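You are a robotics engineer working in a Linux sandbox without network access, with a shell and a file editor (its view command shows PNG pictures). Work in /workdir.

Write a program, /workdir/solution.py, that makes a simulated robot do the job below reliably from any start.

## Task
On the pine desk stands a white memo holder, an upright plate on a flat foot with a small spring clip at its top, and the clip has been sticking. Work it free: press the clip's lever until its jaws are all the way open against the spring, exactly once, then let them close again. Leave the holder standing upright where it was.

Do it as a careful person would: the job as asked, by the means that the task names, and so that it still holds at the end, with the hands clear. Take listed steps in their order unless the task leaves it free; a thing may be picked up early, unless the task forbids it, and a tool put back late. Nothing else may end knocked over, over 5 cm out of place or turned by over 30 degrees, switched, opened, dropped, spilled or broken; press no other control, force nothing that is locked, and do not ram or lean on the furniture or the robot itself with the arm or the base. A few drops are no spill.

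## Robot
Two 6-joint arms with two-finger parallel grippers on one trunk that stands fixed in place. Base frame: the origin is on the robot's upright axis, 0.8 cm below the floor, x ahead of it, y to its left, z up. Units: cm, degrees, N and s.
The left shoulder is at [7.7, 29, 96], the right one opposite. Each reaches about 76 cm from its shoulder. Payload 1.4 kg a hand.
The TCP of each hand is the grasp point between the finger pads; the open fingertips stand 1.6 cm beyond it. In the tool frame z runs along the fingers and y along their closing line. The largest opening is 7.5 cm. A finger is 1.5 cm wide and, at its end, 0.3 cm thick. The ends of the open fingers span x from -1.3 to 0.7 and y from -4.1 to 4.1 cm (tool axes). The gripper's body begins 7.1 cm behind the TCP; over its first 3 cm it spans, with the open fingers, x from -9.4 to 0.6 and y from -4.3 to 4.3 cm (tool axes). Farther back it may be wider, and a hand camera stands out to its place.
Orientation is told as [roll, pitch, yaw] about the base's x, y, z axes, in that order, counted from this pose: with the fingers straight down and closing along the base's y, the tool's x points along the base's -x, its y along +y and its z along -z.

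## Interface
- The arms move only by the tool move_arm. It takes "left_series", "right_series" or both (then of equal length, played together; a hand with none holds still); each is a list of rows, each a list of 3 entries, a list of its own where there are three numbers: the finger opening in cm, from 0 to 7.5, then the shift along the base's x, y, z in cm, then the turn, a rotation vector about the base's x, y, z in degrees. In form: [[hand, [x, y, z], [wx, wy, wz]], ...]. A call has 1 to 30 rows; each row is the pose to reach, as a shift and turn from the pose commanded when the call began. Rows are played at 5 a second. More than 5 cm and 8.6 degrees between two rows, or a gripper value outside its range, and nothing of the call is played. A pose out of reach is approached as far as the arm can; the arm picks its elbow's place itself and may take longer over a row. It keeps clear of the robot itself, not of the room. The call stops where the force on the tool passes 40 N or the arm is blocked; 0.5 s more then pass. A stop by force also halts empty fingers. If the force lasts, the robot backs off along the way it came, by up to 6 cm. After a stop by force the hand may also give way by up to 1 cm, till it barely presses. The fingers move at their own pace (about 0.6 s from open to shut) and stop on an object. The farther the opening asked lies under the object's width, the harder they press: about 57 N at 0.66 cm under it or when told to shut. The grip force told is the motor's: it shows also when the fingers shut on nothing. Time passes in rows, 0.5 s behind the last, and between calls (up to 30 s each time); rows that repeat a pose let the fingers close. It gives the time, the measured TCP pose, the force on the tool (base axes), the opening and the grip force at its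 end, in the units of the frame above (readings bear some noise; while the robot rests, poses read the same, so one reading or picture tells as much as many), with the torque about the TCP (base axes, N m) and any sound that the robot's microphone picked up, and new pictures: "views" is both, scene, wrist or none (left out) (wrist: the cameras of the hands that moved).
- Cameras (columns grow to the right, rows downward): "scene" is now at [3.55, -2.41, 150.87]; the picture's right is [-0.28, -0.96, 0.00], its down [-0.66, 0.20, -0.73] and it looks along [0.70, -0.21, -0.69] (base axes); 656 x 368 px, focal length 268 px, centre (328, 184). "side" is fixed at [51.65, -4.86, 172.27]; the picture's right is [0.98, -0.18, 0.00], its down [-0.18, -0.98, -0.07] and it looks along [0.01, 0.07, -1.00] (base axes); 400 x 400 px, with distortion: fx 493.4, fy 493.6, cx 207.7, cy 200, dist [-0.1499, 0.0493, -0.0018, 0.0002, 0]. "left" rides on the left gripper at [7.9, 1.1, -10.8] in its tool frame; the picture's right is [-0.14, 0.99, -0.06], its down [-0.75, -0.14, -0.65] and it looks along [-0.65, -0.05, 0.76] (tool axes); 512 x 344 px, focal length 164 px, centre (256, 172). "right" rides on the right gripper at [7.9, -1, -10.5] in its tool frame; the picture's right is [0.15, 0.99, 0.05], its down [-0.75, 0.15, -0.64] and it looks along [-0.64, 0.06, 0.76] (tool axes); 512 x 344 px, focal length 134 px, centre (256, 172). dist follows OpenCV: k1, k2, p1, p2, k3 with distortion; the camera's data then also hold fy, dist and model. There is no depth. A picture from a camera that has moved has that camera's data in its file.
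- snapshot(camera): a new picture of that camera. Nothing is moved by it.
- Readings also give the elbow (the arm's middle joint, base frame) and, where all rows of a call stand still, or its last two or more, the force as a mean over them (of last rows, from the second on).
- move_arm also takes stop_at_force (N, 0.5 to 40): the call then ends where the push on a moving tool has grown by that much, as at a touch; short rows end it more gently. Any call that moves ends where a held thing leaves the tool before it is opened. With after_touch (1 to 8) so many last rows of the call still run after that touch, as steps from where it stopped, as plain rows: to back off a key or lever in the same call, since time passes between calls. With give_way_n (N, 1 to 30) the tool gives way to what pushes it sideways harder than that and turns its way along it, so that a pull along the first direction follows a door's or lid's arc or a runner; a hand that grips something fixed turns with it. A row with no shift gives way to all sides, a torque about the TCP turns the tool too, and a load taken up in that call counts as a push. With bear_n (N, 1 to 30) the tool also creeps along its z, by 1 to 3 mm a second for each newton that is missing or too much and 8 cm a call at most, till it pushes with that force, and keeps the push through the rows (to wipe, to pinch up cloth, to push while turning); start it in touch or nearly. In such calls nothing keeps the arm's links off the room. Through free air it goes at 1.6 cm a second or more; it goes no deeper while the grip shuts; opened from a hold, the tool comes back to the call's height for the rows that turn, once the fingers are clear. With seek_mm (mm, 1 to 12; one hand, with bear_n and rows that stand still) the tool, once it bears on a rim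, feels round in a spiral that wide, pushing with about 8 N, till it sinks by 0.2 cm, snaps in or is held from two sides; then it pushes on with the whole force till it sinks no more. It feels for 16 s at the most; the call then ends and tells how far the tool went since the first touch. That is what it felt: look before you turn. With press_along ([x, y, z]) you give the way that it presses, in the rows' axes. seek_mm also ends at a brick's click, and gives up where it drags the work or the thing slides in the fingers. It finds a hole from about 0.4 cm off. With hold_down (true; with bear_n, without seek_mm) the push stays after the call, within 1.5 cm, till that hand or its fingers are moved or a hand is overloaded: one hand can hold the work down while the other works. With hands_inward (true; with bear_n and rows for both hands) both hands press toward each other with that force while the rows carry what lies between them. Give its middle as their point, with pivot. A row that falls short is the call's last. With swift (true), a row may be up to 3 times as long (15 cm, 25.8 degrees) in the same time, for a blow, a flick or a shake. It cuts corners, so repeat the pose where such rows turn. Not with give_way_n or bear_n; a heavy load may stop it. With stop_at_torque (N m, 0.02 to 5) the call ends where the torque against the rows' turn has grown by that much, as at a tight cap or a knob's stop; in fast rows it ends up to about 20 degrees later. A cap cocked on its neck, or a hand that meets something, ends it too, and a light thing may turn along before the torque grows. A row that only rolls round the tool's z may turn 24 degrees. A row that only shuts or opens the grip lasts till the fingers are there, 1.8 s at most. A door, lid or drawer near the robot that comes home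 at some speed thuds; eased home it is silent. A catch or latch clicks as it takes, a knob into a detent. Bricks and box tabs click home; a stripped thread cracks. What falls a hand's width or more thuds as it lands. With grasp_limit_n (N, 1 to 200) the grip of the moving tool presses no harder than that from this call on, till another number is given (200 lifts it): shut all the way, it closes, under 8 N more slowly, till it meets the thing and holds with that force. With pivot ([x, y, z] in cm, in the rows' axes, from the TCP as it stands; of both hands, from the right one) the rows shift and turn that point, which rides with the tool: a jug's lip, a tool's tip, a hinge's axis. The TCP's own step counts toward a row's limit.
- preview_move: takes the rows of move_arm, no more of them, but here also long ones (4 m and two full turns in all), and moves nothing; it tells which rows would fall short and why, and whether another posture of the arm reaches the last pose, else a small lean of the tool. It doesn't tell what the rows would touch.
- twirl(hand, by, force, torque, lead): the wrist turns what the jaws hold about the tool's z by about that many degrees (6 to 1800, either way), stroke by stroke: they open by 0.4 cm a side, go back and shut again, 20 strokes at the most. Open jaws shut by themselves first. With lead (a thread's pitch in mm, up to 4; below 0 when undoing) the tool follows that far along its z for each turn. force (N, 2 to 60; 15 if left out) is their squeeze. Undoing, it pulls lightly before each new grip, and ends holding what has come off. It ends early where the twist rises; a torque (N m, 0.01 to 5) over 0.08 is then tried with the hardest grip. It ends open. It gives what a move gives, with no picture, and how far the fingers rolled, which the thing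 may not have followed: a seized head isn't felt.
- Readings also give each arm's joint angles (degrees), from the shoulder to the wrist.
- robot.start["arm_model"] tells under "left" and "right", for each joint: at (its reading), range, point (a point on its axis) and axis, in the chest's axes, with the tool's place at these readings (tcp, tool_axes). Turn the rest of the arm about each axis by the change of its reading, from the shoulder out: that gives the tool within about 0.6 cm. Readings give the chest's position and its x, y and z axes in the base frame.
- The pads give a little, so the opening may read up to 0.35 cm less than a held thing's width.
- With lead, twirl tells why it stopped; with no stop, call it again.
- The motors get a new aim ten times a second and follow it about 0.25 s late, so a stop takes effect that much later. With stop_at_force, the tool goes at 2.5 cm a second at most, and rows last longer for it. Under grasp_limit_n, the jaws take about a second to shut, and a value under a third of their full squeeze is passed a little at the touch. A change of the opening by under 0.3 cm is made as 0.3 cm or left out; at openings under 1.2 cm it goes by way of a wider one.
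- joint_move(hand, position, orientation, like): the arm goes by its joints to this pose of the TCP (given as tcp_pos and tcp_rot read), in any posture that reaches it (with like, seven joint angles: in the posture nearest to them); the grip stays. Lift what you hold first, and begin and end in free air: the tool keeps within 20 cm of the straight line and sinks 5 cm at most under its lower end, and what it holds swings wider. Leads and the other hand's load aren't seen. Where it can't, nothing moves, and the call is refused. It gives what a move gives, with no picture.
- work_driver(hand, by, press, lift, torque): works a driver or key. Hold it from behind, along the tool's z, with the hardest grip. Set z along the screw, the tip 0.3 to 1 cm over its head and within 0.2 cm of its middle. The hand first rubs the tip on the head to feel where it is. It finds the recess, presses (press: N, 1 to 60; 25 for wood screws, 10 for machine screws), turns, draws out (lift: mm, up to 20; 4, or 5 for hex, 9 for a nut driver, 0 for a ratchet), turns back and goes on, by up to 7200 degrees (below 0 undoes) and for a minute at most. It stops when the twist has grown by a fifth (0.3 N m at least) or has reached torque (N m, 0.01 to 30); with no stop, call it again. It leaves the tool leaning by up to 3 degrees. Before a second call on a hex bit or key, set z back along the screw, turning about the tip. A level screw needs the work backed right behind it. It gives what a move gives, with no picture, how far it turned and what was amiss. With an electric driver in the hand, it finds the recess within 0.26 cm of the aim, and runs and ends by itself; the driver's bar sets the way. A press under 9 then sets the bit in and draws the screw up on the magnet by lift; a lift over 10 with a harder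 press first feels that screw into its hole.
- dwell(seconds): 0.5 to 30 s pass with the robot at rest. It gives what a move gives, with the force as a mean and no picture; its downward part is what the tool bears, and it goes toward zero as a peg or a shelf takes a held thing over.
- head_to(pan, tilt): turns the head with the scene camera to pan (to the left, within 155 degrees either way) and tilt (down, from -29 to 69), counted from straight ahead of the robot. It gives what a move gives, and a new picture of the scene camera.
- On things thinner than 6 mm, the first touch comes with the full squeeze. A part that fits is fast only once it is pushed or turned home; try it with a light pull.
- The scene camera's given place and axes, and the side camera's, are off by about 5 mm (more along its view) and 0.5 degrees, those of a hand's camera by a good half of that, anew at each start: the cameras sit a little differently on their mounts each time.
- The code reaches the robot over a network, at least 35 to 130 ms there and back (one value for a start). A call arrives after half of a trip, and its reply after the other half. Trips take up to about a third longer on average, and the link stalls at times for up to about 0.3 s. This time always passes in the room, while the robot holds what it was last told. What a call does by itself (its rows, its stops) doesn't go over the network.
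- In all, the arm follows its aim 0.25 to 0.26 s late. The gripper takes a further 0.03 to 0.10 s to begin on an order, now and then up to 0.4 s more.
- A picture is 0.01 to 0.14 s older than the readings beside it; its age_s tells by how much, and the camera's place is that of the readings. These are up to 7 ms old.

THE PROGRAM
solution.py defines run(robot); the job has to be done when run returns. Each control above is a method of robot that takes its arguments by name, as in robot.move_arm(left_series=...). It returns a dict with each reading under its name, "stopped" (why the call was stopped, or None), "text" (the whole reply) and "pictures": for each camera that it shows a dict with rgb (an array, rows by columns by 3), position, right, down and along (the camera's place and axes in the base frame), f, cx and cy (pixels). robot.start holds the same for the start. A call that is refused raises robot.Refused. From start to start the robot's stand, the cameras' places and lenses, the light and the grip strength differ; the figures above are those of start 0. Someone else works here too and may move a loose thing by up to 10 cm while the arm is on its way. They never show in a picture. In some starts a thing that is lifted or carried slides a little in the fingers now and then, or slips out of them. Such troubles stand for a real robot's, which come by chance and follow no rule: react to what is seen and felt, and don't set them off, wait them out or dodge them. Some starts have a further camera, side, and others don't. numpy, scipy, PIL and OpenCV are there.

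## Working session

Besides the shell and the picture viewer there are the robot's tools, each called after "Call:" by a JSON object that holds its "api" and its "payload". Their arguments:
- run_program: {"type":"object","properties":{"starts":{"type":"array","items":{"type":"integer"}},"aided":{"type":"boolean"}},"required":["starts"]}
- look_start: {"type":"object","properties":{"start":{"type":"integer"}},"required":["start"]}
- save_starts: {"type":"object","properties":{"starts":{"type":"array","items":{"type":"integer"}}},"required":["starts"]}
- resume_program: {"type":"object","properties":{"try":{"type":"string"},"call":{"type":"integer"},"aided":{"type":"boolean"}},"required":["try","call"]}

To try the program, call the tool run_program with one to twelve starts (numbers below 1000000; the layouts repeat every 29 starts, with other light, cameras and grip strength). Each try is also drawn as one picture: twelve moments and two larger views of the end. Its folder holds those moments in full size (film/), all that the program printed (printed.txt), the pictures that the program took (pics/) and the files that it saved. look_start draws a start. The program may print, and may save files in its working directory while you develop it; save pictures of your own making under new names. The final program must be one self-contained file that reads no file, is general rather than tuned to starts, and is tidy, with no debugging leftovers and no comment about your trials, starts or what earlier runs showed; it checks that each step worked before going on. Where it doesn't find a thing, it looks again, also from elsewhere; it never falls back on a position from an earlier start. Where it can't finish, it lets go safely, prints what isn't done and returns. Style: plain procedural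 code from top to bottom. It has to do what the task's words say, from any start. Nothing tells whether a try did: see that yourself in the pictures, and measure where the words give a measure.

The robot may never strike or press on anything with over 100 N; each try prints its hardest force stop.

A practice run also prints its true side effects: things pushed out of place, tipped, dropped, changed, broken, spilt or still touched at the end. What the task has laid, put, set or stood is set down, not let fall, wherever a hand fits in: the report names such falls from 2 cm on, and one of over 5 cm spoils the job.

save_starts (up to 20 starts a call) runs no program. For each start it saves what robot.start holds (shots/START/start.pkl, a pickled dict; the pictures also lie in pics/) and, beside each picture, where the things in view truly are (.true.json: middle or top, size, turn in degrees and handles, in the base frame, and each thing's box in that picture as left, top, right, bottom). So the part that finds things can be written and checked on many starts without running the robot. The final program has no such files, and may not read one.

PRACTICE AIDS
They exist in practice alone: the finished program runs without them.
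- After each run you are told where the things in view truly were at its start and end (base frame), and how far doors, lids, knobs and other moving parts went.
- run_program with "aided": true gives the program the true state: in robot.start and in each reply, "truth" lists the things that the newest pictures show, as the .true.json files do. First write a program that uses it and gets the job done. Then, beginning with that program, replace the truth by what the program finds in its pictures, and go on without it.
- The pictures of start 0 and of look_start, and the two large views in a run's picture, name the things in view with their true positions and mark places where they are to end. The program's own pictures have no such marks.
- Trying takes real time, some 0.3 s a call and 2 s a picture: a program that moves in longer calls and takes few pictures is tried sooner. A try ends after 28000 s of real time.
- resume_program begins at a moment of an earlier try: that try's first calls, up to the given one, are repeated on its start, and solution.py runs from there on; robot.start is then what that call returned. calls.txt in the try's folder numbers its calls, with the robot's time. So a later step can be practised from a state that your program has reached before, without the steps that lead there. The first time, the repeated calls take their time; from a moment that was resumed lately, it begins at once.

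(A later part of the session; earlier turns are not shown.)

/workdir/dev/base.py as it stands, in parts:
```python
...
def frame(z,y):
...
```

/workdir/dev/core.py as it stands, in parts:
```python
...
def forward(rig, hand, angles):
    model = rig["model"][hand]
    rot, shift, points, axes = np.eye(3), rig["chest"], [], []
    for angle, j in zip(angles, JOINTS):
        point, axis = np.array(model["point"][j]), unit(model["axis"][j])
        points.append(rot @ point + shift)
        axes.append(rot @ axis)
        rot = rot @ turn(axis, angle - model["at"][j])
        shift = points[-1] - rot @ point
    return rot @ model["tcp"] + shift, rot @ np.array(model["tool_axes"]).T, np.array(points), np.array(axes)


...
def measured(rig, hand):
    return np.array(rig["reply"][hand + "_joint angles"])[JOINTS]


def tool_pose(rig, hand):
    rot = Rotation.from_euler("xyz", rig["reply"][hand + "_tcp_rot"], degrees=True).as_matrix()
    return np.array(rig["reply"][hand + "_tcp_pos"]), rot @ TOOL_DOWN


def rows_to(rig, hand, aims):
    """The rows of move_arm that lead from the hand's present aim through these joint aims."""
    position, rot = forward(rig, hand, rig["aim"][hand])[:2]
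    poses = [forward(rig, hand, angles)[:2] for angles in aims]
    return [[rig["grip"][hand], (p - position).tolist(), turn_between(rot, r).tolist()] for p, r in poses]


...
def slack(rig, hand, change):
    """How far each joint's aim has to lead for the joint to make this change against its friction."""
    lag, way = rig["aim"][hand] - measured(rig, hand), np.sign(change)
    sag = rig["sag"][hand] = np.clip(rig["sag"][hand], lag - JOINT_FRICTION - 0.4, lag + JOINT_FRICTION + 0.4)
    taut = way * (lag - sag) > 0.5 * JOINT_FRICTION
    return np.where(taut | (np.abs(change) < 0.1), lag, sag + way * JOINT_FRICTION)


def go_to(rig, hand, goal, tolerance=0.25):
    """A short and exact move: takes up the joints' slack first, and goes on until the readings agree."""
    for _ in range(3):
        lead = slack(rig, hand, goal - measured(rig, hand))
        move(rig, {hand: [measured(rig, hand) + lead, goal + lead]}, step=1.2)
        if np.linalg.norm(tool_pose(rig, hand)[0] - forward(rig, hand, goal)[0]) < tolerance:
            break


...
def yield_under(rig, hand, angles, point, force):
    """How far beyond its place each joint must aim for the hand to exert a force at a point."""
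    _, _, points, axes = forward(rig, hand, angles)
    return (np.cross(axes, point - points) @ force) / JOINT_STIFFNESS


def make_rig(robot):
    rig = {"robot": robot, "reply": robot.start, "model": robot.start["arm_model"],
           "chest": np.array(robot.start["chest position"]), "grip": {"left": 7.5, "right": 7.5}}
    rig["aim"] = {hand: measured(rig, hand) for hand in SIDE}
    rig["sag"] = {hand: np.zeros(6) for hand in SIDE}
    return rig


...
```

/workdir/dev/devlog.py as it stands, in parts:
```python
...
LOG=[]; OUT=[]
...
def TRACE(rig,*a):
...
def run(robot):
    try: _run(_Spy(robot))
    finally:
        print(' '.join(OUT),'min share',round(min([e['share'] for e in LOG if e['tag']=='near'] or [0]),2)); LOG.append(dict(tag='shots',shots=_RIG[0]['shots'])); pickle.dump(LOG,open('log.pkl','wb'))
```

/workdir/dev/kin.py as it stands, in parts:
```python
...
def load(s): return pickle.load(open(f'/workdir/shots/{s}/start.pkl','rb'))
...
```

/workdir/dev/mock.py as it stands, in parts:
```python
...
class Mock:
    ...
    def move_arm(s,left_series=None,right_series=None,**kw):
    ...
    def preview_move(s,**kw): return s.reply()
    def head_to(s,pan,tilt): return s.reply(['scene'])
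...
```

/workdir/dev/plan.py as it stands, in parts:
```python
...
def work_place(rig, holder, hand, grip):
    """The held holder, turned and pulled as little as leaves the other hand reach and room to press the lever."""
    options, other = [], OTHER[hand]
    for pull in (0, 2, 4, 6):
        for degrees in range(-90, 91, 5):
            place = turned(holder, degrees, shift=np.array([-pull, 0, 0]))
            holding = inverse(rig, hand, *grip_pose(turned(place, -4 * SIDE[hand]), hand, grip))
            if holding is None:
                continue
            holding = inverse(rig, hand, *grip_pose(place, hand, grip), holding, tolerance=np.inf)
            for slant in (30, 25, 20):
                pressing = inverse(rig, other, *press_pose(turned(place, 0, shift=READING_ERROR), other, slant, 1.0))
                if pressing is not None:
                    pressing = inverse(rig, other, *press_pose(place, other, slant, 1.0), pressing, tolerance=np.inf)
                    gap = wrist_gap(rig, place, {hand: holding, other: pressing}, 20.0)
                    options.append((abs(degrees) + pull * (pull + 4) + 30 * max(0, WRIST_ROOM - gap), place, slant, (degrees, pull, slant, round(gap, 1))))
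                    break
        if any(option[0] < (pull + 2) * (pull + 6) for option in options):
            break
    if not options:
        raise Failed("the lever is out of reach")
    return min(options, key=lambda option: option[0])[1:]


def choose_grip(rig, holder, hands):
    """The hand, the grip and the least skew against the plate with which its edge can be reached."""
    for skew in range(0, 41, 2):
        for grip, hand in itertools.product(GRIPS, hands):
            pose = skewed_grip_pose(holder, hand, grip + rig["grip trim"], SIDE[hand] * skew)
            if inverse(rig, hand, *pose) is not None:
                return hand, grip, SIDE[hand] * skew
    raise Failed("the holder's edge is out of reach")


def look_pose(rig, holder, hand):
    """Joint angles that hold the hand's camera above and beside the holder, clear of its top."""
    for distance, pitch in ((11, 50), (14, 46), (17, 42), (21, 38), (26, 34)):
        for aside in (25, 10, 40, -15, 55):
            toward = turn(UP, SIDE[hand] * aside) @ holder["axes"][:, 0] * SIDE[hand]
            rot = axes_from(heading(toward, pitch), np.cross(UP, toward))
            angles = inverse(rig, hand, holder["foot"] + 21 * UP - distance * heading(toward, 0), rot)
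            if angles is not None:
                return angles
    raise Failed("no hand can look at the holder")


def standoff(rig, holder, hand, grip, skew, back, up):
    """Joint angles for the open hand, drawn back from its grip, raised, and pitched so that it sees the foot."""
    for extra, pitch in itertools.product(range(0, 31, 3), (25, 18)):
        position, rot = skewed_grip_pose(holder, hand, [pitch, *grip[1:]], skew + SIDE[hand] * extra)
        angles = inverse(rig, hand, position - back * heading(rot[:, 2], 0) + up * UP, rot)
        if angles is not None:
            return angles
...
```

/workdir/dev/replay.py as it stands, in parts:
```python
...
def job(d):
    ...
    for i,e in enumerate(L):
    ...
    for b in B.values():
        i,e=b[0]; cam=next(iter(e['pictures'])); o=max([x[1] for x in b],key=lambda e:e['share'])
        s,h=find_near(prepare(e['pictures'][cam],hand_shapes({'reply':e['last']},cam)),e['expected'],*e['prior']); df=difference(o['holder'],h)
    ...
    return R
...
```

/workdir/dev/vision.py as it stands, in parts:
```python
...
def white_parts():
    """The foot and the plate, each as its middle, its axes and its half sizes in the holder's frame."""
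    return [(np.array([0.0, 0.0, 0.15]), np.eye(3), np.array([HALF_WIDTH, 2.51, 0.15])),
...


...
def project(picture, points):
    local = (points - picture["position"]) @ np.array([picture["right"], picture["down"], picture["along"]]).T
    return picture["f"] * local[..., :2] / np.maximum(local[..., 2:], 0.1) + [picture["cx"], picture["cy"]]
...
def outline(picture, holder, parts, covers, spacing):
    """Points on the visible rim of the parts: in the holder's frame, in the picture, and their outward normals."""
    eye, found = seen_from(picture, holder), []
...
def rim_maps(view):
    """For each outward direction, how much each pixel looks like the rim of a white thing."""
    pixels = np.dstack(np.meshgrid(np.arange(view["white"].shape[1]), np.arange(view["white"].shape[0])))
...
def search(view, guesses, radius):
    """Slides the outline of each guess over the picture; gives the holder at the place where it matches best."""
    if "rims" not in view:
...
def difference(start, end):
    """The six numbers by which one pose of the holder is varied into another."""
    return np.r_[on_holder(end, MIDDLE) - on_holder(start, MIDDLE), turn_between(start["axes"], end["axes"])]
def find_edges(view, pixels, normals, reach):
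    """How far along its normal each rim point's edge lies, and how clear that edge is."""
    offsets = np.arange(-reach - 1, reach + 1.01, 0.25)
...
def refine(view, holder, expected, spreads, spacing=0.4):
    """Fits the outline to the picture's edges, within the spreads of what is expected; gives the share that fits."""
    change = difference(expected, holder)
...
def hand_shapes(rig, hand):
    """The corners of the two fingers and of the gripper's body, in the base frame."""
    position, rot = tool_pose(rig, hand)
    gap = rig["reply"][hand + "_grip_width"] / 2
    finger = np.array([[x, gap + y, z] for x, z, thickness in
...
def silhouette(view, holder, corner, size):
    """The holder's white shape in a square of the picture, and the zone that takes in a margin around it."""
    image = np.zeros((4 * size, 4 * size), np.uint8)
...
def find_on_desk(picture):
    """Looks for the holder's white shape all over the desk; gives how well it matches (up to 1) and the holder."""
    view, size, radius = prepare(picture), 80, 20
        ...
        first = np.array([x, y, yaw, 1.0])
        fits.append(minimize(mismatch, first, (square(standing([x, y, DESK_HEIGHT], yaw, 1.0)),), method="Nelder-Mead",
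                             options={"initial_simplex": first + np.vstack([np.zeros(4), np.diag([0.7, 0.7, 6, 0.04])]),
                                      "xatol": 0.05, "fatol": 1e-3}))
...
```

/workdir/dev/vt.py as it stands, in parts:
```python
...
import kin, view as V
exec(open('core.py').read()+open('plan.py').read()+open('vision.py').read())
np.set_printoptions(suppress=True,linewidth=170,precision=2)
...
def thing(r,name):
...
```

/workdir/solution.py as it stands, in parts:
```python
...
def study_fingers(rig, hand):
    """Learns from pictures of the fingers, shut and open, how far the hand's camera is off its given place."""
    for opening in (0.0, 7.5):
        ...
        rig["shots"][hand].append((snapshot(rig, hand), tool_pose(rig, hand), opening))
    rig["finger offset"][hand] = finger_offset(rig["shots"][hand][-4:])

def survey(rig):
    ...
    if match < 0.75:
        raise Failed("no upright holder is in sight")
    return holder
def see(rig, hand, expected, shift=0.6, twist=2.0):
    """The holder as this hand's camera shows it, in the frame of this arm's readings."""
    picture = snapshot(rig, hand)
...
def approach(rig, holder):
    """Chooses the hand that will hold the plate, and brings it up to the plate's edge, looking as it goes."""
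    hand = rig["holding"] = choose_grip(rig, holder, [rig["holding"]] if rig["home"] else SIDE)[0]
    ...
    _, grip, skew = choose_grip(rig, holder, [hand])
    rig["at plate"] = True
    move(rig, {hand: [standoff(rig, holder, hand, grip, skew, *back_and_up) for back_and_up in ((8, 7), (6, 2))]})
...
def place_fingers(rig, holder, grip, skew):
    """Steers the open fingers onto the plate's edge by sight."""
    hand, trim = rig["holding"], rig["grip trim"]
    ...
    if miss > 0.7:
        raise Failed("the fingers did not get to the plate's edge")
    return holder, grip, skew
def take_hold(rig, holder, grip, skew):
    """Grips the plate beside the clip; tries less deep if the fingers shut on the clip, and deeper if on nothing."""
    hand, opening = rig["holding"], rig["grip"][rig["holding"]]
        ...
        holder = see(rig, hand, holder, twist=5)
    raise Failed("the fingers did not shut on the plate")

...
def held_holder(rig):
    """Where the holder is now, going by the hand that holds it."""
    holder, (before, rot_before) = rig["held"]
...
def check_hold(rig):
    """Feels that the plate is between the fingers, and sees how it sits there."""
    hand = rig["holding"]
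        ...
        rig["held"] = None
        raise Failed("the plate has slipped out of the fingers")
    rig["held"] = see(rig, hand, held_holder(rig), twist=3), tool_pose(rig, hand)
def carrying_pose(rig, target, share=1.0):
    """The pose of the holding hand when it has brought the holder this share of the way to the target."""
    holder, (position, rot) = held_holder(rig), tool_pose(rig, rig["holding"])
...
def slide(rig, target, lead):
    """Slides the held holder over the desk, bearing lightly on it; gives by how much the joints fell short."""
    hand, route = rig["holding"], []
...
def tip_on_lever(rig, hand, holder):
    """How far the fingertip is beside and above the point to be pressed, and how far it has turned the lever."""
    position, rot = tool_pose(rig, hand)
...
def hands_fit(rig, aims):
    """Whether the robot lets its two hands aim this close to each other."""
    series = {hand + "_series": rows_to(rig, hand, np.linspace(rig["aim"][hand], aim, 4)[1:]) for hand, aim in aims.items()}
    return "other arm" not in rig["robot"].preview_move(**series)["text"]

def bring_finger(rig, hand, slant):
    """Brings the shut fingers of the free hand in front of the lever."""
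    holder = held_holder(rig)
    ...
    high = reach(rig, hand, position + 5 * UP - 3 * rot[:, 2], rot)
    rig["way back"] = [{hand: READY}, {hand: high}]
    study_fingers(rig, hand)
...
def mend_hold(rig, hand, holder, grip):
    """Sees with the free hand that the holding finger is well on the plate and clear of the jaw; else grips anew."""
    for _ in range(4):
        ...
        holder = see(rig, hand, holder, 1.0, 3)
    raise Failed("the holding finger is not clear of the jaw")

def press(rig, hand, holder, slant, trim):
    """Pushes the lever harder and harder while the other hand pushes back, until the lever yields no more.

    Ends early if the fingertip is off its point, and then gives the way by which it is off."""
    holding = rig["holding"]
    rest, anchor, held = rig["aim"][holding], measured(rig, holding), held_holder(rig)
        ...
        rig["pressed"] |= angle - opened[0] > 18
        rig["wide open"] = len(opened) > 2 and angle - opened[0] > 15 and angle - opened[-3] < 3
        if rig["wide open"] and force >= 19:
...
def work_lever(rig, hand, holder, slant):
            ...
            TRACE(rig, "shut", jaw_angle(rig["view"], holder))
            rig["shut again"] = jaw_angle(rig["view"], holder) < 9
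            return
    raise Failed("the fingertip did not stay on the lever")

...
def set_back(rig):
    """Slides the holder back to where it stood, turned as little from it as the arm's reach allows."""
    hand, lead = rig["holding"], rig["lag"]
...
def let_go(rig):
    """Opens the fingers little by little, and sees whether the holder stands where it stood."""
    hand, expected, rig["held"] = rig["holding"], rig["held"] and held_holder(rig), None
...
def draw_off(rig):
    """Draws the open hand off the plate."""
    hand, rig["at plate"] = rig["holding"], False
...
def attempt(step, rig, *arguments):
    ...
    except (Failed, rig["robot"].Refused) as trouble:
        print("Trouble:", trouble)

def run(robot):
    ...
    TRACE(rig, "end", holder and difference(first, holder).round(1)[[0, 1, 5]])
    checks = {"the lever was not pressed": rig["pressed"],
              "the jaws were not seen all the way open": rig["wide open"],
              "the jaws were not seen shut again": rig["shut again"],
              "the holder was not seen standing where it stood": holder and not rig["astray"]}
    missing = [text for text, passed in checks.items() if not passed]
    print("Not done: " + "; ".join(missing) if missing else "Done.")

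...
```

```bash
cd /workdir/dev && cat > master.py <<'E'
"""Works the memo holder's clip free: opens its jaws all the way, once, and lets them close.

The holder is too light to stand against the clip's spring. So one hand grips the plate beside the clip and turns it
toward the other hand, which presses the lever with its shut fingertips. Then the holder is slid back and let go.

Units are cm, degrees and N. A `holder` is a dict of its foot's place, its axes and its scale; its x runs along the
plate and its y from the lever's side to the back. The `rig` is a dict of the robot and all that is known so far.
Each arm's readings are somewhat off, so each hand goes by what its own camera shows.
"""
import itertools

import cv2
import numpy as np
from scipy.optimize import minimize
from scipy.spatial.transform import Rotation

UP = np.array([0.0, 0.0, 1.0])
SIDE = {"left": 1, "right": -1}
OTHER = {"left": "right", "right": "left"}

# The arms.
JOINTS = [0, 1, 3, 4, 5, 6]                                          # the readings that belong to moving joints
JOINT_STIFFNESS = np.array([140.0, 140.0, 140.0, 17.5, 17.5, 17.5])  # N cm per degree
JOINT_FRICTION = np.array([0.2, 0.75, 0.35, 0.2, 0.27, 0.2])         # how far a moving joint trails its aim
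LEAST_ELBOW_BEND = 16.0
LEAST_WRIST_BEND = 11.0
READY = np.array([0.0, -18, 122, 32, 76, -14])                       # joint angles that leave the desk in view
REACH_RESERVE = np.array([3.5, 0.0, -3.0])                           # kept in hand for the error of the readings
WRIST_ROOM = 20.0                                                    # the robot keeps its wrists about this far apart

# The hands, in the tool frame.
TOOL_DOWN = np.diag([-1.0, 1.0, -1.0])
GRIPPING_CORNER = np.array([-0.85, 0.0, 1.6])
PRESSING_CORNER = np.array([0.35, 0.0, 1.6])
FINGER_FLARE = 38.0                                                  # of the edge behind the gripping corner
WRIST = np.array([-4.4, 0.0, -16.6])

# The holder at scale 1, in its own frame.
HALF_WIDTH = 4.25
LEAN = 8.0
MIDDLE = np.array([0.0, 0.0, 7.0])
PIVOT = np.array([0.0, -0.87, 13.63])
JAW_HALF_WIDTH = 1.8
JAW_DROP = 1.5
PRESS_POINT = PIVOT + [0.0, -0.48, 2.0]
DESK_HEIGHT = 75.2                                                   # only for first looks; the hands see the rest

# Holding and pressing. A grip is the hand's pitch, its inset from the plate's edge and its drop under the pivot.
GRIPS = np.array([(25, 2.5, 3.4), (20, 2.5, 3.2), (15, 2.5, 2.9), (10, 2.0, 1.9), (5, 1.7, 1.2)])
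THINNEST_PLATE = 0.1
THICKEST_PLATE = 0.55
BEARING_FORCE = 2.5
PRESS_DIP = 10.0
PRESS_FORCES = (1, 3, 5, 7, 10, 13, 16, 19, 22, 25, 28)

# Seeing.
BOX_EDGES = [(a, (a + 1) % 3, (a + 2) % 3, s, t) for a in range(3) for s in (-1, 1) for t in (-1, 1)]
BOX_CORNERS = np.array(list(itertools.product((-1, 1), repeat=3)))
DIRECTIONS = 16
GLARE = 1.008                                                        # a white thing looks this much larger from afar


# ------------------------------------------------------------------------------------------------------------ geometry

def unit(vector):
    return np.asarray(vector, float) / np.linalg.norm(vector)


def grid(*values):
    return np.array(list(itertools.product(*values)))


def turn(axis, degrees):
    return cv2.Rodrigues(unit(axis) * np.radians(degrees))[0]


def rotation(vector):
    return Rotation.from_rotvec(vector, degrees=True).as_matrix()


def turn_between(start, end):
    return Rotation.from_matrix(end @ start.T).as_rotvec(degrees=True)


def axes_from(z, y):
    z = unit(z)
    y = unit(y - z * (y @ z))
    return np.column_stack([np.cross(y, z), y, z])


def heading(direction, pitch=0.0):
    """The direction made level, and then pitched down."""
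    return unit(direction * [1, 1, 0]) * np.cos(np.radians(pitch)) - UP * np.sin(np.radians(pitch))


# ------------------------------------------------------------------------------------------------------------ the arms

def forward(rig, hand, angles):
    """The tool's place and axes at these joint angles, and the joints' points and axes."""
    model = rig["model"][hand]
    rot, shift, points, axes = np.eye(3), rig["chest"], [], []
    for angle, j in zip(angles, JOINTS):
        point, axis = np.array(model["point"][j]), unit(model["axis"][j])
        points.append(rot @ point + shift)
        axes.append(rot @ axis)
        rot = rot @ turn(axis, angle - model["at"][j])
        shift = points[-1] - rot @ point
    return rot @ model["tcp"] + shift, rot @ np.array(model["tool_axes"]).T, np.array(points), np.array(axes)


def inverse(rig, hand, position, rot, guess=None, tolerance=0.02):
    """The joint angles for a pose of the tool, or None if it is out of reach."""
    low, high = np.array(rig["model"][hand]["range"])[JOINTS].T + [[3.0], [-3.0]]
    low[[2, 4]] = LEAST_ELBOW_BEND, LEAST_WRIST_BEND
    angles = np.array([15.0, 30, 90, -20, 90, 0] if guess is None else guess)
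    for _ in range(40):
        p, r, points, axes = forward(rig, hand, angles)
        error = np.r_[position - p, 0.3 * turn_between(r, rot)]
        if np.linalg.norm(error) < 0.02:
            break
        jacobian = np.vstack([np.radians(np.cross(axes, p - points)).T, 0.3 * axes.T])
        step = np.linalg.solve(jacobian.T @ jacobian + 1e-4 * np.eye(6), jacobian.T @ error)
        moved = np.clip(angles + step / max(1.0, np.abs(step).max() / 20), low, high)
        if np.abs(moved - angles).max() < 0.005:
            break
        angles = moved
    return angles if np.linalg.norm(error) < tolerance else None


def measured(rig, hand):
    return np.array(rig["reply"][hand + "_joint angles"])[JOINTS]


def tool_pose(rig, hand):
    rot = Rotation.from_euler("xyz", rig["reply"][hand + "_tcp_rot"], degrees=True).as_matrix()
    return np.array(rig["reply"][hand + "_tcp_pos"]), rot @ TOOL_DOWN


def reach(rig, hand, position, rot, guess=None):
    """The joint angles that come nearest to a pose which the hand has to take."""
    for first in (measured(rig, hand) if guess is None else guess, None):
        angles = inverse(rig, hand, position, rot, first, tolerance=1.0)
        if angles is not None:
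            return angles
    raise RuntimeError(f"a pose of the {hand} hand is out of reach")


def rows_to(rig, hand, aims):
    """The rows of move_arm that lead from the hand's present aim through these joint aims."""
    position, rot = forward(rig, hand, rig["aim"][hand])[:2]
    poses = [forward(rig, hand, angles)[:2] for angles in aims]
    return [[rig["opening"][hand], (p - position).tolist(), turn_between(rot, r).tolist()] for p, r in poses]


def move(rig, routes, step=3.0, rest=2):
    """Leads each hand through its list of joint aims, in rows of at most `step` cm, and rests for some rows."""
    paths = {hand: [rig["aim"][hand]] for hand in routes}
    for goals in zip(*routes.values()):
        spans = [0.5]
        for hand, goal in zip(routes, goals):
            poses = [forward(rig, hand, angles)[:2] for angles in np.linspace(paths[hand][-1], goal, 7)]
            spans += [6 * max(np.linalg.norm(b[0] - a[0]), np.linalg.norm(turn_between(a[1], b[1])) / 2) / step
                      for a, b in zip(poses, poses[1:])]
        for hand, goal in zip(routes, goals):
            paths[hand] += list(np.linspace(paths[hand][-1], goal, int(np.ceil(max(spans))) + 1)[1:])
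    paths = {hand: path[1:] + path[-1:] * rest for hand, path in paths.items()}
    for first in range(0, max(map(len, paths.values())), 30):
        pieces = {hand: path[first:first + 30] for hand, path in paths.items()}
        rig["reply"] = rig["robot"].move_arm(**{hand + "_series": rows_to(rig, hand, pieces[hand]) for hand in routes})
        stopped = rig["reply"]["stopped"]
        rig["aim"].update({hand: measured(rig, hand) if stopped else pieces[hand][-1] for hand in routes})
        if stopped:
            raise RuntimeError(f"a move was stopped: {stopped}")


def set_opening(rig, hand, opening):
    rig["opening"][hand] = opening
    move(rig, {hand: [rig["aim"][hand]]}, rest=3)


def slack(rig, hand, change):
    """How far each joint's aim has to lead for the joint to make this change against its friction."""
    lag, way = rig["aim"][hand] - measured(rig, hand), np.sign(change)
    sag = rig["sag"][hand] = np.clip(rig["sag"][hand], lag - JOINT_FRICTION - 0.4, lag + JOINT_FRICTION + 0.4)
    taut = way * (lag - sag) > 0.5 * JOINT_FRICTION
    return np.where(taut | (np.abs(change) < 0.1), lag, sag + way * JOINT_FRICTION)


def go_to(rig, hand, position, rot, tolerance=0.25):
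    """A short and exact move: takes up the joints' slack first, and goes on until the readings agree."""
    goal = reach(rig, hand, position, rot)
    for _ in range(3):
        lead = slack(rig, hand, goal - measured(rig, hand))
        move(rig, {hand: [measured(rig, hand) + lead, goal + lead]}, step=1.2)
        if np.linalg.norm(tool_pose(rig, hand)[0] - forward(rig, hand, goal)[0]) < tolerance:
            break


def yield_under(rig, hand, angles, point, force):
    """How far beyond its place each joint must aim for the hand to exert a force at a point."""
    _, _, points, axes = forward(rig, hand, angles)
    return (np.cross(axes, point - points) @ force) / JOINT_STIFFNESS


def hands_fit(rig, aims):
    """Whether the robot lets its two hands aim this close to each other."""
    series = {hand + "_series": rows_to(rig, hand, np.linspace(rig["aim"][hand], aims[hand], 4)[1:]) for hand in aims}
    return "other arm" not in rig["robot"].preview_move(**series)["text"]


def hand_shapes(rig, hand):
    """The corners of the two fingers and of the gripper's body, in the base frame."""
    position, rot = tool_pose(rig, hand)
    gap = rig["reply"][hand + "_grip_width"] / 2
    profile = ((0.4, 1.7, 0.35), (-0.9, 1.7, 0.35), (1.0, -3.5, 2.2), (1.0, -6.5, 2.6), (-6.5, -6.5, 2.6))
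    finger = np.array([[x, gap + y, z] for x, z, thickness in profile for y in (0, thickness)])
    body = grid((-9.4, 1.0), (-4.6, 4.6), (-6.5, -12.0))
    return [position + shape @ rot.T for shape in (finger, finger * [1, -1, 1], body)]


# ---------------------------------------------------------------------------------------------------------- the holder

def white_parts():
    """The foot and the plate, each as its middle, its axes and its half sizes in the holder's frame."""
    return [(np.array([0.0, 0.0, 0.15]), np.eye(3), np.array([HALF_WIDTH, 2.51, 0.15])),
            (np.array([0.0, -1.02, 7.19]), turn([1, 0, 0], -LEAN), np.array([HALF_WIDTH, 0.18, 6.96]))]


def lever_part(opened=0.0):
    axes = turn([1, 0, 0], LEAN - opened)
    return PIVOT + 0.55 * axes[:, 2], axes, np.array([JAW_HALF_WIDTH, 0.06, JAW_DROP + 0.55])


def standing(foot, yaw, scale):
    return {"foot": np.array([foot[0], foot[1], DESK_HEIGHT]), "axes": turn(UP, yaw), "scale": scale}


def yaw_of(holder):
    return np.degrees(np.arctan2(holder["axes"][1, 0], holder["axes"][0, 0]))


def on_holder(holder, points):
    """Points of the holder's frame in the base frame."""
    return holder["foot"] + holder["scale"] * points @ holder["axes"].T


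def from_holder(holder, points):
    """Points of the base frame in the holder's frame."""
    return (points - holder["foot"]) @ holder["axes"] / holder["scale"]


def shifted(holder, shift):
    return dict(holder, foot=holder["foot"] + shift)


def turned(holder, degrees, centre=None):
    centre = holder["foot"] if centre is None else centre
    rot = turn(UP, degrees)
    return dict(holder, foot=centre + rot @ (holder["foot"] - centre), axes=rot @ holder["axes"])


def varied(holder, change):
    """The holder shifted and turned about its middle by six numbers."""
    rot, middle = rotation(change[3:]), on_holder(holder, MIDDLE)
    return dict(holder, foot=middle + rot @ (holder["foot"] - middle) + change[:3], axes=rot @ holder["axes"])


def difference(start, end):
    """The six numbers by which one pose of the holder is varied into another."""
    return np.r_[on_holder(end, MIDDLE) - on_holder(start, MIDDLE), turn_between(start["axes"], end["axes"])]


def within(holder, target, distance, degrees):
    miss = difference(holder, target)
    return np.linalg.norm(miss[:3]) < distance and np.linalg.norm(miss[3:]) < degrees


def grip_pose(holder, hand, grip, skew=0.0):
    """The pose of the tool on this hand's edge of the plate, askew to the plate by so many degrees."""
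    pitch, inset, drop = grip
    along = SIDE[hand] * holder["axes"][:, 0]
    _, behind, rising = (holder["axes"] @ turn([1, 0, 0], -LEAN)).T
    corner = on_holder(holder, PIVOT) + holder["scale"] * (0.76 * behind + (inset - HALF_WIDTH) * along) - drop * rising
    rot = axes_from(along * np.cos(np.radians(pitch)) - rising * np.sin(np.radians(pitch)), SIDE[hand] * behind)
    return corner - rot @ GRIPPING_CORNER, turn(UP, skew) @ rot


def press_line(holder):
    return holder["axes"] @ turn([1, 0, 0], -PRESS_DIP)[:, 1]


def press_pose(holder, hand, slant, advance):
    """The pose of the tool, slanted away from the other hand, with its fingertip this far beyond the shut lever."""
    upright = holder["axes"][:, 2]
    rot = axes_from(turn(upright, -SIDE[hand] * slant) @ press_line(holder), SIDE[hand] * upright)
    return on_holder(holder, PRESS_POINT) + advance * press_line(holder) - rot @ PRESSING_CORNER, rot


# -------------------------------------------------------------------------------------------------------------- seeing

def project(picture, points):
    local = (points - picture["position"]) @ np.array([picture["right"], picture["down"], picture["along"]]).T
    return picture["f"] * local[..., :2] / np.maximum(local[..., 2:], 0.1) + [picture["cx"], picture["cy"]]


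def on_desk(picture, pixel):
    """The point of the desk's top that a pixel shows."""
    across = (pixel - np.array([picture["cx"], picture["cy"]])) / picture["f"]
    ray = picture["along"] + across @ np.array([picture["right"], picture["down"]])
    return picture["position"] + ray * (DESK_HEIGHT - picture["position"][2]) / ray[2]


def sample(image, pixels):
    flat = pixels.reshape(-1, pixels.shape[-2], 2).astype(np.float32)
    values = cv2.remap(image, flat[..., 0], flat[..., 1], cv2.INTER_LINEAR, borderMode=cv2.BORDER_CONSTANT)
    return values.reshape(pixels.shape[:-1] + image.shape[2:])


def edge_strength(view, pixels, normals):
    step = np.linalg.norm(sample(view["colour"], pixels - normals) - sample(view["colour"], pixels + normals), axis=-1)
    return step / (step + 0.2)


def prepare(picture, hidden=()):
    """A view: the picture with maps of its balanced colours, of how white it is, and of where no hand hides it."""
    view = dict(picture, position=np.array(picture["position"], float))
    rgb = cv2.GaussianBlur(picture["rgb"].astype(np.float32), (0, 0), 0.6) + 4
    light = rgb.mean(axis=2)
    neutral = (light > np.percentile(light, 55)) & (np.ptp(rgb, axis=2) < 0.3 * light)
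    rgb = rgb / np.median(rgb[neutral] if neutral.sum() > 100 else rgb.reshape(-1, 3), axis=0)
    light = rgb.mean(axis=2)
    tint = np.ptp(rgb, axis=2) / light
    view["colour"] = np.log(rgb + 0.1)
    view["white"] = np.clip((0.42 - tint) / 0.2, 0, 1) * np.clip((light - 0.3) / 0.2, 0, 1)
    view["pale"] = np.clip((0.7 - tint) / 0.56, 0, 1) * np.clip((light - 0.25) / 0.2, 0, 1)
    free = np.pad(np.ones(np.array(light.shape) - 4, np.uint8), 2)
    for points in hidden:
        cv2.fillConvexPoly(free, cv2.convexHull(np.round(project(view, points)).astype(np.int32)), 0)
    view["free"] = cv2.erode(free, np.ones((5, 5))).astype(np.float32)
    return view


def in_line_with(part, eye, points):
    """For each point, whether its line of sight passes through the part."""
    middle, axes, half = part
    origin, rays = (eye - middle) @ axes, (points - eye) @ axes + 1e-9
    near, far = (-half - origin) / rays, (half - origin) / rays
    return np.minimum(near, far).max(axis=1) < np.maximum(near, far).min(axis=1)


def outline(view, holder, parts, covers, spacing):
    """Points on the visible rim of the parts: in the holder's frame, in the picture, and their outward normals."""
    eye, found = from_holder(holder, view["position"]), []
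    for part in parts:
        middle, axes, half = part
        origin, rim = (eye - middle) @ axes, []
        for a, b, c, s, t in BOX_EDGES:
            if (s * origin[b] > half[b]) != (t * origin[c] > half[c]):
                count = max(1, round(2 * half[a] / spacing))
                edge = np.zeros((count, 3, 3))  # each point, its neighbour on the edge, and the part's middle
                edge[:, :2, a] = ((np.arange(count) + 0.5) / count * 2 - 1)[:, None] * half[a] + [0, 0.05]
                edge[:, :2, b], edge[:, :2, c] = s * half[b], t * half[c]
                rim.append(edge)
        rim = middle + np.concatenate(rim) @ axes.T
        for other in parts + covers:
            if other is not part:
                rim = rim[~in_line_with(other, eye, rim[:, 0])]
        found.append(rim)
    rim = np.concatenate(found)
    pixels = project(view, on_holder(holder, rim))
    normals = (pixels[:, 1] - pixels[:, 0])[:, ::-1] * [1, -1]
    lengths = np.linalg.norm(normals, axis=1) + 1e-9
    normals *= (np.sign(((pixels[:, 0] - pixels[:, 2]) * normals).sum(axis=1)) / lengths)[:, None]
    keep = lengths > 0.25 * np.median(lengths)
    return rim[keep, 0], pixels[keep, 0], normals[keep]


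def rim_maps(view):
    """For each outward direction, how much each pixel looks like the rim of a white thing."""
    pixels = np.dstack(np.meshgrid(*map(np.arange, view["white"].shape[::-1])))
    angles = np.arange(DIRECTIONS) * 2 * np.pi / DIRECTIONS
    normals = 1.1 * np.column_stack([np.cos(angles), np.sin(angles)])
    strengths, maps = [edge_strength(view, pixels, normal) for normal in normals], []
    for i, normal in enumerate(normals):
        rim = (strengths[i] - 0.5 * strengths[i - DIRECTIONS // 4]) * sample(view["white"], pixels - normal)
        maps.append(cv2.GaussianBlur(0.25 + view["free"] * (rim - 0.25), (0, 0), 0.8))
    return maps


def search(view, rims, guesses, radius):
    """Slides the outline of each guess over the picture; gives the holder at the place where it matches best."""
    margin, size = radius + 60, 2 * radius + 1
    rims = [np.pad(rim, margin, constant_values=0.2) for rim in rims]
    best_score, best = -np.inf, None
    for guess in guesses:
        _, pixels, normals = outline(view, guess, white_parts(), [lever_part()], 0.8)
        corners = np.clip(np.round(pixels).astype(int) + margin - radius, 0, np.array(rims[0].shape[::-1]) - size)
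        kinds = np.round(np.arctan2(normals[:, 1], normals[:, 0]) * DIRECTIONS / (2 * np.pi)).astype(int) % DIRECTIONS
        scores = sum(rims[kind][y:y + size, x:x + size] for kind, (x, y) in zip(kinds, corners)) / len(kinds)
        if scores.max() > best_score:
            down, right = np.array(np.unravel_index(scores.argmax(), scores.shape)) - radius
            pixel_size = (on_holder(guess, MIDDLE) - view["position"]) @ view["along"] / view["f"]
            best_score = scores.max()
            best = shifted(guess, pixel_size * (right * np.array(view["right"]) + down * np.array(view["down"])))
    return best


def find_edges(view, pixels, normals, span):
    """How far along its normal each rim point's edge lies, and how clear that edge is."""
    offsets = np.arange(-span - 1, span + 1.01, 0.25)
    line = pixels[:, None] + offsets[:, None] * normals[:, None]
    colour = sum(sample(view["colour"], line + side * normals[:, None, ::-1] * [1, -1]) for side in (-1, 0, 1)) / 3
    steps = np.linalg.norm(colour[:, 6:] - colour[:, :-6], axis=2)
    middle = steps[:, 1:-1]
    peaks = (middle >= steps[:, :-2]) & (middle > steps[:, 2:])
    merit = peaks * middle / (middle + 0.1) * (sample(view["free"], line[:, 4:-4]) > 0.5)
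    merit *= sample(view["white"], line[:, 4:-4] - 1.5 * normals[:, None])
    best = (merit * np.exp(-0.5 * (offsets[4:-4] / span) ** 2)).argmax(axis=1)
    rows = np.arange(len(pixels))
    before, at, after = steps[rows, best], steps[rows, best + 1], steps[rows, best + 2]
    fine = np.clip((after - before) / (2 * (2 * at - before - after) + 1e-6), -0.5, 0.5)
    return offsets[4:-4][best] + 0.25 * fine, merit[rows, best]


def refine(view, holder, expected, spreads):
    """Fits the outline to the picture's edges, within the spreads of what is expected; gives the share that fits."""
    change = difference(expected, holder)
    for span in (4, 4, 3, 3, 2, 2, 1.5, 1.5, 1.5):
        points, pixels, normals = outline(view, varied(expected, change), white_parts(), [lever_part()], 0.4)
        offsets, merit = find_edges(view, pixels, normals, span)
        nudged = np.array([on_holder(varied(expected, change + 0.01 * nudge), points) for nudge in np.diag(spreads)])
        slopes = ((project(view, nudged) - pixels) * normals).sum(axis=2).T / 0.01
        step = np.zeros(6)
        for _ in range(3):
            weights = merit ** 2 / (1 + ((offsets - slopes @ step) / (0.35 * span)) ** 2) ** 2
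            step = np.linalg.solve(slopes.T @ (weights[:, None] * slopes) + np.eye(6),
                                   slopes.T @ (weights * offsets) - change / spreads)
        change = change + step * spreads
    visible = sample(view["free"], pixels) > 0.5
    fitting = (np.abs(offsets) < 0.8) & (merit > 0.3)
    return fitting[visible].sum() / max(visible.sum(), 30), varied(expected, change)


def silhouette(view, holder, corner, size):
    """The holder's white shape in a square of the picture, and the zone that takes in a margin around it."""
    image = np.zeros((4 * size, 4 * size), np.uint8)
    for middle, axes, half in white_parts():
        pixels = 4 * (project(view, on_holder(holder, middle + (BOX_CORNERS * half) @ axes.T)) - corner) + 1.5
        cv2.fillConvexPoly(image, cv2.convexHull(np.round(16 * pixels).astype(np.int32)), 255, shift=4)
    shape = cv2.resize(image, (size, size), interpolation=cv2.INTER_AREA).astype(np.float32) / 255
    return cv2.GaussianBlur(shape, (0, 0), 0.9), cv2.dilate(shape, np.ones((9, 9), np.uint8))


def square_around(view, holder, size):
    """The corner of a square of the picture around the holder, and how pale its pixels are."""
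    left, top = np.clip(np.round(project(view, on_holder(holder, MIDDLE))).astype(int), 0, view["pale"].shape[::-1])
    return np.array([left, top]) - size // 2, np.pad(view["pale"], size // 2)[top:top + size, left:left + size]


def mismatch(numbers, view, corner, pale):
    """How badly a holder of this place, yaw and scale explains a square of the picture."""
    x, y, yaw, scale = numbers
    shape, zone = silhouette(view, standing([x, y], yaw, scale), corner, len(pale))
    return (zone * (pale - shape) ** 2).sum() / max((shape ** 2).sum(), 1.0) + 2 * (scale - 1) ** 2


def find_on_desk(picture):
    """Looks for the holder's white shape all over the desk; gives how well it matches (up to 1) and the holder."""
    view, size, radius = prepare(picture), 80, 20
    candidates, fits = [], []
    for x, y, yaw in itertools.product(range(48, 89, 10), range(-30, 31, 10), range(-130, 51, 10)):
        holder = standing([x, y], yaw, 1.0)
        corner, pale = square_around(view, holder, size + 2 * radius)
        shape, zone = silhouette(view, holder, corner + radius, size)
        misfit = cv2.matchTemplate(pale, shape, cv2.TM_SQDIFF, mask=zone) / max((shape ** 2).sum(), 1.0)
        foot = on_desk(view, project(view, holder["foot"]) + cv2.minMaxLoc(misfit)[2] - radius)
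        candidates.append((misfit.min() + (shape.sum() < 20), foot[0], foot[1], yaw))
    for _, x, y, yaw in sorted(candidates)[:8]:
        simplex = [x, y, yaw, 1.0] + np.vstack([np.zeros(4), np.diag([0.7, 0.7, 6, 0.04])])
        fits.append(minimize(mismatch, simplex[0], (view, *square_around(view, standing([x, y], yaw, 1.0), size)),
                             method="Nelder-Mead", options={"initial_simplex": simplex, "xatol": 0.05, "fatol": 1e-3}))
    best = min(fits, key=lambda fit: fit.fun)
    rough = standing(best.x[:2], *best.x[2:])
    _, fine = refine(view, rough, rough, np.array([4, 4, 4, 0.3, 0.3, 5]))
    foot = on_desk(view, project(view, fine["foot"]))
    stretch = np.linalg.norm(foot - view["position"]) / np.linalg.norm(fine["foot"] - view["position"])
    return 1 - best.fun, standing(foot, yaw_of(fine), stretch * fine["scale"] / GLARE)


def find_near(view, expected, shift, twist):
    """Fits the holder in a hand's view, given how far off (cm, degrees) it may be; gives the share that fits too."""
    sight = on_holder(expected, MIDDLE) - view["position"]
    along, across, rims = unit(sight), unit(np.cross(sight, UP)), rim_maps(view)
    spreads = np.array([shift, shift, shift, 0.6 * twist, 0.6 * twist, twist])
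    steps = grid(np.linspace(-1.5, 1.5, 7), np.linspace(-1.2, 1.2, 7), np.linspace(-1.4, 1.4, 5))
    best_share, best = refine(view, expected, expected, spreads)
    for wide, nod in itertools.product((1.0, 1.7), (0.0, -0.9, 0.9)):
        if best_share > (0.94 if wide == 1 or shift > 1 else 0.75):
            break
        changes = [np.r_[shift * deeper * along, twist * (roll * along + nod * across + yaw * UP)]
                   for deeper, roll, yaw in steps]
        radius = int(3 + 2.5 * wide * shift * view["f"] / np.linalg.norm(sight))
        holder = search(view, rims, [varied(expected, wide * change) for change in changes], radius)
        for _ in range(2):
            share, holder = refine(view, holder, expected, wide * spreads)
        if share > best_share + 0.03 * wide ** 2:
            best_share, best = share, holder
    return best_share, best


def finger_offset(shots):
    """How far the dark fingers show from where the camera's data put them, in the tool's axes."""
    z = np.arange(-5.6, 1.0, 0.2)
    thickness = np.interp(z, [-5.8, -3.1, -1.9, -0.6, 1.0], [1.85, 0.95, 0.57, 0.4, 0.2])
    best = np.zeros(3)
    for span in (1.0, 0.15):
        offsets = best + grid(*[np.linspace(-span, span, 21)] * 3)
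        scores = -0.1 * (offsets ** 2).sum(axis=1)
        for picture, (position, rot), opening in shots:
            rims = np.array([np.vstack([np.column_stack([0.85 - 0.12 * z, side * (opening / 2 + thickness + margin), z])
                                        for side in (-1, 1)]) for margin in (-0.12, 0.12)])
            pixels = project(picture, position + (rims[:, None] + offsets[:, None]) @ rot.T)
            inner, outer = sample(np.log(picture["rgb"].astype(np.float32).mean(axis=2) + 10), pixels)
            scores += np.tanh((outer - inner) / 0.5).clip(-0.2).mean(axis=1)
        best = offsets[np.argmax(scores)]
    return best


def grip_error(view, holder, hand, grip):
    """By how much the holding finger, a dark wedge on the plate, differs from the grip that it should have."""
    middle, axes, half = white_parts()[1]
    spots = middle + grid(np.arange(-4.05, 4.1, 0.15), [-half[1]], np.arange(-1.0, 6.8, 0.15)) @ axes.T
    spots = on_holder(holder, spots[~in_line_with(lever_part(), from_holder(holder, view["position"]), spots)])
    light = np.exp(sample(view["colour"], project(view, spots)).mean(axis=1))
    dark = (0.64 - light / np.median(light)) * sample(view["free"], project(view, spots))
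    errors, covered = grid([0.0], np.linspace(-2, 2, 41), np.linspace(-2, 2, 41)), []
    for error in errors:
        position, rot = grip_pose(holder, hand, grip + error)
        x, _, z = ((spots - position) @ rot - GRIPPING_CORNER).T
        covered.append(dark[(z < 0) & (x > np.tan(np.radians(FINGER_FLARE)) * z) & (x < 1.25 - 0.12 * z)].sum())
    return errors[np.argmax(covered)]


def jaw_angle(view, holder):
    """The opening of the jaws at which the lever's outline lies best on the picture's edges."""
    angles, clearness = range(-4, 31), []
    for angle in angles:
        _, pixels, normals = outline(view, holder, [lever_part(angle)], [], 0.15)
        pixels = pixels + grid((-0.5, 0, 0.5), (-0.5, 0, 0.5))[:, None]
        free = sample(view["free"], pixels)
        clearness.append(((edge_strength(view, pixels, normals) * free).sum(axis=1) / (free.sum(axis=1) + 1)).max())
    return angles[np.argmax(clearness)]


def snapshot(rig, camera):
    return rig["robot"].snapshot(camera=camera)["pictures"][camera]


def study_fingers(rig, hand):
    """Learns from pictures of the fingers, shut and open, how far the hand's camera is off its given place."""
    for opening in (0.0, 7.5):
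        set_opening(rig, hand, opening)
        rig["finger shots"][hand].append((snapshot(rig, hand), tool_pose(rig, hand), opening))
    rig["finger offset"][hand] = finger_offset(rig["finger shots"][hand][-4:])


def see(rig, hand, expected, shift=0.6, twist=2.0):
    """The holder as this hand's camera shows it, in the frame of this arm's readings."""
    picture = snapshot(rig, hand)
    position = picture["position"] - tool_pose(rig, hand)[1] @ rig["finger offset"][hand]
    rig["view"] = prepare(dict(picture, position=position), hand_shapes(rig, hand))
    share, holder = find_near(rig["view"], expected, shift, twist)
    if share < (0.5 if rig["held"] else 0.65):
        raise RuntimeError(f"the {hand} hand does not see the holder where it should be")
    return holder


def survey(rig):
    """Takes both hands out of the way and finds the holder with the head's camera, looking around if need be."""
    move(rig, {hand: [READY] for hand in SIDE}, step=3.8)
    match, holder = find_on_desk(snapshot(rig, "scene"))
    for pan, tilt in ((0, 48), (-20, 45), (20, 45), (0, 33)):
        if match > 0.86:
            break
        picture = rig["robot"].head_to(pan=pan, tilt=tilt)["pictures"]["scene"]
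        match, holder = max((match, holder), find_on_desk(picture), key=lambda found: found[0])
    if match < 0.75:
        raise RuntimeError("no upright holder is in sight")
    return holder


# ------------------------------------------------------------------------------------------------------------ planning

def choose_grip(rig, holder, hands):
    """The hand, the grip and the least skew against the plate with which its edge can be reached."""
    for skew, grip, hand in itertools.product(range(0, 41, 2), GRIPS, hands):
        if inverse(rig, hand, *grip_pose(holder, hand, grip + rig["grip trim"], SIDE[hand] * skew)) is not None:
            return hand, grip, SIDE[hand] * skew
    raise RuntimeError("the holder's edge is out of reach")


def look_pose(rig, holder, hand):
    """Joint angles that hold the hand's camera above and beside the holder, clear of its top."""
    for distance, pitch in ((11, 50), (14, 46), (17, 42), (21, 38), (26, 34)):
        for aside in (25, 10, 40, -15, 55):
            toward = turn(UP, SIDE[hand] * aside) @ holder["axes"][:, 0] * SIDE[hand]
            rot = axes_from(heading(toward, pitch), np.cross(UP, toward))
            angles = inverse(rig, hand, holder["foot"] + 21 * UP - distance * heading(toward), rot)
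            if angles is not None:
                return angles
    raise RuntimeError("no hand can look at the holder")


def standoff(rig, holder, hand, grip, skew, back, up):
    """Joint angles for the open hand, drawn back from its grip, raised, and pitched so that it sees the foot."""
    for extra, pitch in itertools.product(range(0, 31, 3), (25, 18)):
        position, rot = grip_pose(holder, hand, [pitch, *grip[1:]], skew + SIDE[hand] * extra)
        angles = inverse(rig, hand, position - back * heading(rot[:, 2]) + up * UP, rot)
        if angles is not None:
            return angles
    raise RuntimeError("the holder's edge is out of reach")


def wrist_gap(rig, holder, angles):
    """The distance between the aims of the holding and the pressing wrist while the hands push against each other."""
    wrists = []
    for force, hand in zip((-20.0, 20.0), angles):
        lead = yield_under(rig, hand, angles[hand], on_holder(holder, PRESS_POINT), force * press_line(holder))
        position, rot = forward(rig, hand, angles[hand] + lead)[:2]
        wrists.append(position + rot @ WRIST)
    return np.linalg.norm(wrists[0] - wrists[1])


def work_place(rig, grip):
    """The holder, turned and pulled as little as gives the pressing hand reach and room, and that hand's slant."""
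    hand, other = rig["holding"], OTHER[rig["holding"]]
    least_cost, best = np.inf, None
    for pull, degrees in itertools.product((0, 2, 4, 6), sorted(range(-90, 91, 5), key=abs)):
        cost = abs(degrees) + pull * (pull + 4)
        if cost >= least_cost:
            continue
        place = shifted(turned(rig["home"], degrees), [-pull, 0, 0])
        holding = inverse(rig, hand, *grip_pose(turned(place, -4 * SIDE[hand]), hand, grip))
        if holding is None:
            continue
        holding = inverse(rig, hand, *grip_pose(place, hand, grip), holding, tolerance=np.inf)
        for slant in (30, 25, 20):
            pressing = inverse(rig, other, *press_pose(shifted(place, REACH_RESERVE), other, slant, 1.0))
            if pressing is not None:
                pressing = inverse(rig, other, *press_pose(place, other, slant, 1.0), pressing, tolerance=np.inf)
                cost += 30 * max(0, WRIST_ROOM - wrist_gap(rig, place, {hand: holding, other: pressing}))
                if cost < least_cost:
                    least_cost, best = cost, (place, slant)
                break
    if best is None:
        raise RuntimeError("the lever is out of reach")
    return best


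# ------------------------------------------------------------------------------------------------------------- holding

def approach(rig, holder):
    """Chooses the hand that will hold the plate, and brings it up to the plate's edge, looking as it goes."""
    rig["grip trim"] = np.zeros(3)
    hand = rig["holding"] = choose_grip(rig, holder, [rig["holding"]] if rig["home"] else SIDE)[0]
    study_fingers(rig, hand)
    move(rig, {hand: [look_pose(rig, holder, hand)]})
    study_fingers(rig, hand)
    TRACE(rig, "off", rig["finger offset"][hand].round(1))
    holder = see(rig, hand, holder, 2.2, 5)
    _, grip, skew = choose_grip(rig, holder, [hand])
    route = [standoff(rig, holder, hand, grip, skew, back, up) for back, up in ((8, 7), (6, 2))]
    rig["at plate"] = True
    move(rig, {hand: route})
    return see(rig, hand, holder, 1.2, 3)


def place_fingers(rig, holder, grip, skew):
    """Steers the open fingers onto the plate's edge by sight."""
    hand, trim = rig["holding"], rig["grip trim"]
    for tolerance in (0.4, 0.4, 0.4, 0.7):
        if inverse(rig, hand, *grip_pose(holder, hand, grip + trim, skew), tolerance=0.2) is None:
            _, grip, skew = choose_grip(rig, holder, [hand])
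        go_to(rig, hand, *grip_pose(holder, hand, grip + trim, skew))
        holder = see(rig, hand, holder, 0.8)
        if np.linalg.norm(grip_pose(holder, hand, grip + trim)[0] - tool_pose(rig, hand)[0]) < tolerance:
            return holder, grip, skew
    raise RuntimeError("the fingers did not get to the plate's edge")


def open_gently(rig, width):
    for opening in (1.5, 2.5, 4.0, 7.5):
        if rig["opening"][rig["holding"]] < opening <= width:
            set_opening(rig, rig["holding"], opening)


def held_holder(rig):
    """Where the holder is now, going by the hand that holds it."""
    holder, (before, rot_before) = rig["held"]
    now, rot_now = tool_pose(rig, rig["holding"])
    rot = rot_now @ rot_before.T
    return dict(holder, foot=now + rot @ (holder["foot"] - before), axes=rot @ holder["axes"])


def check_hold(rig):
    """Feels that the plate is between the fingers, and sees how it sits there."""
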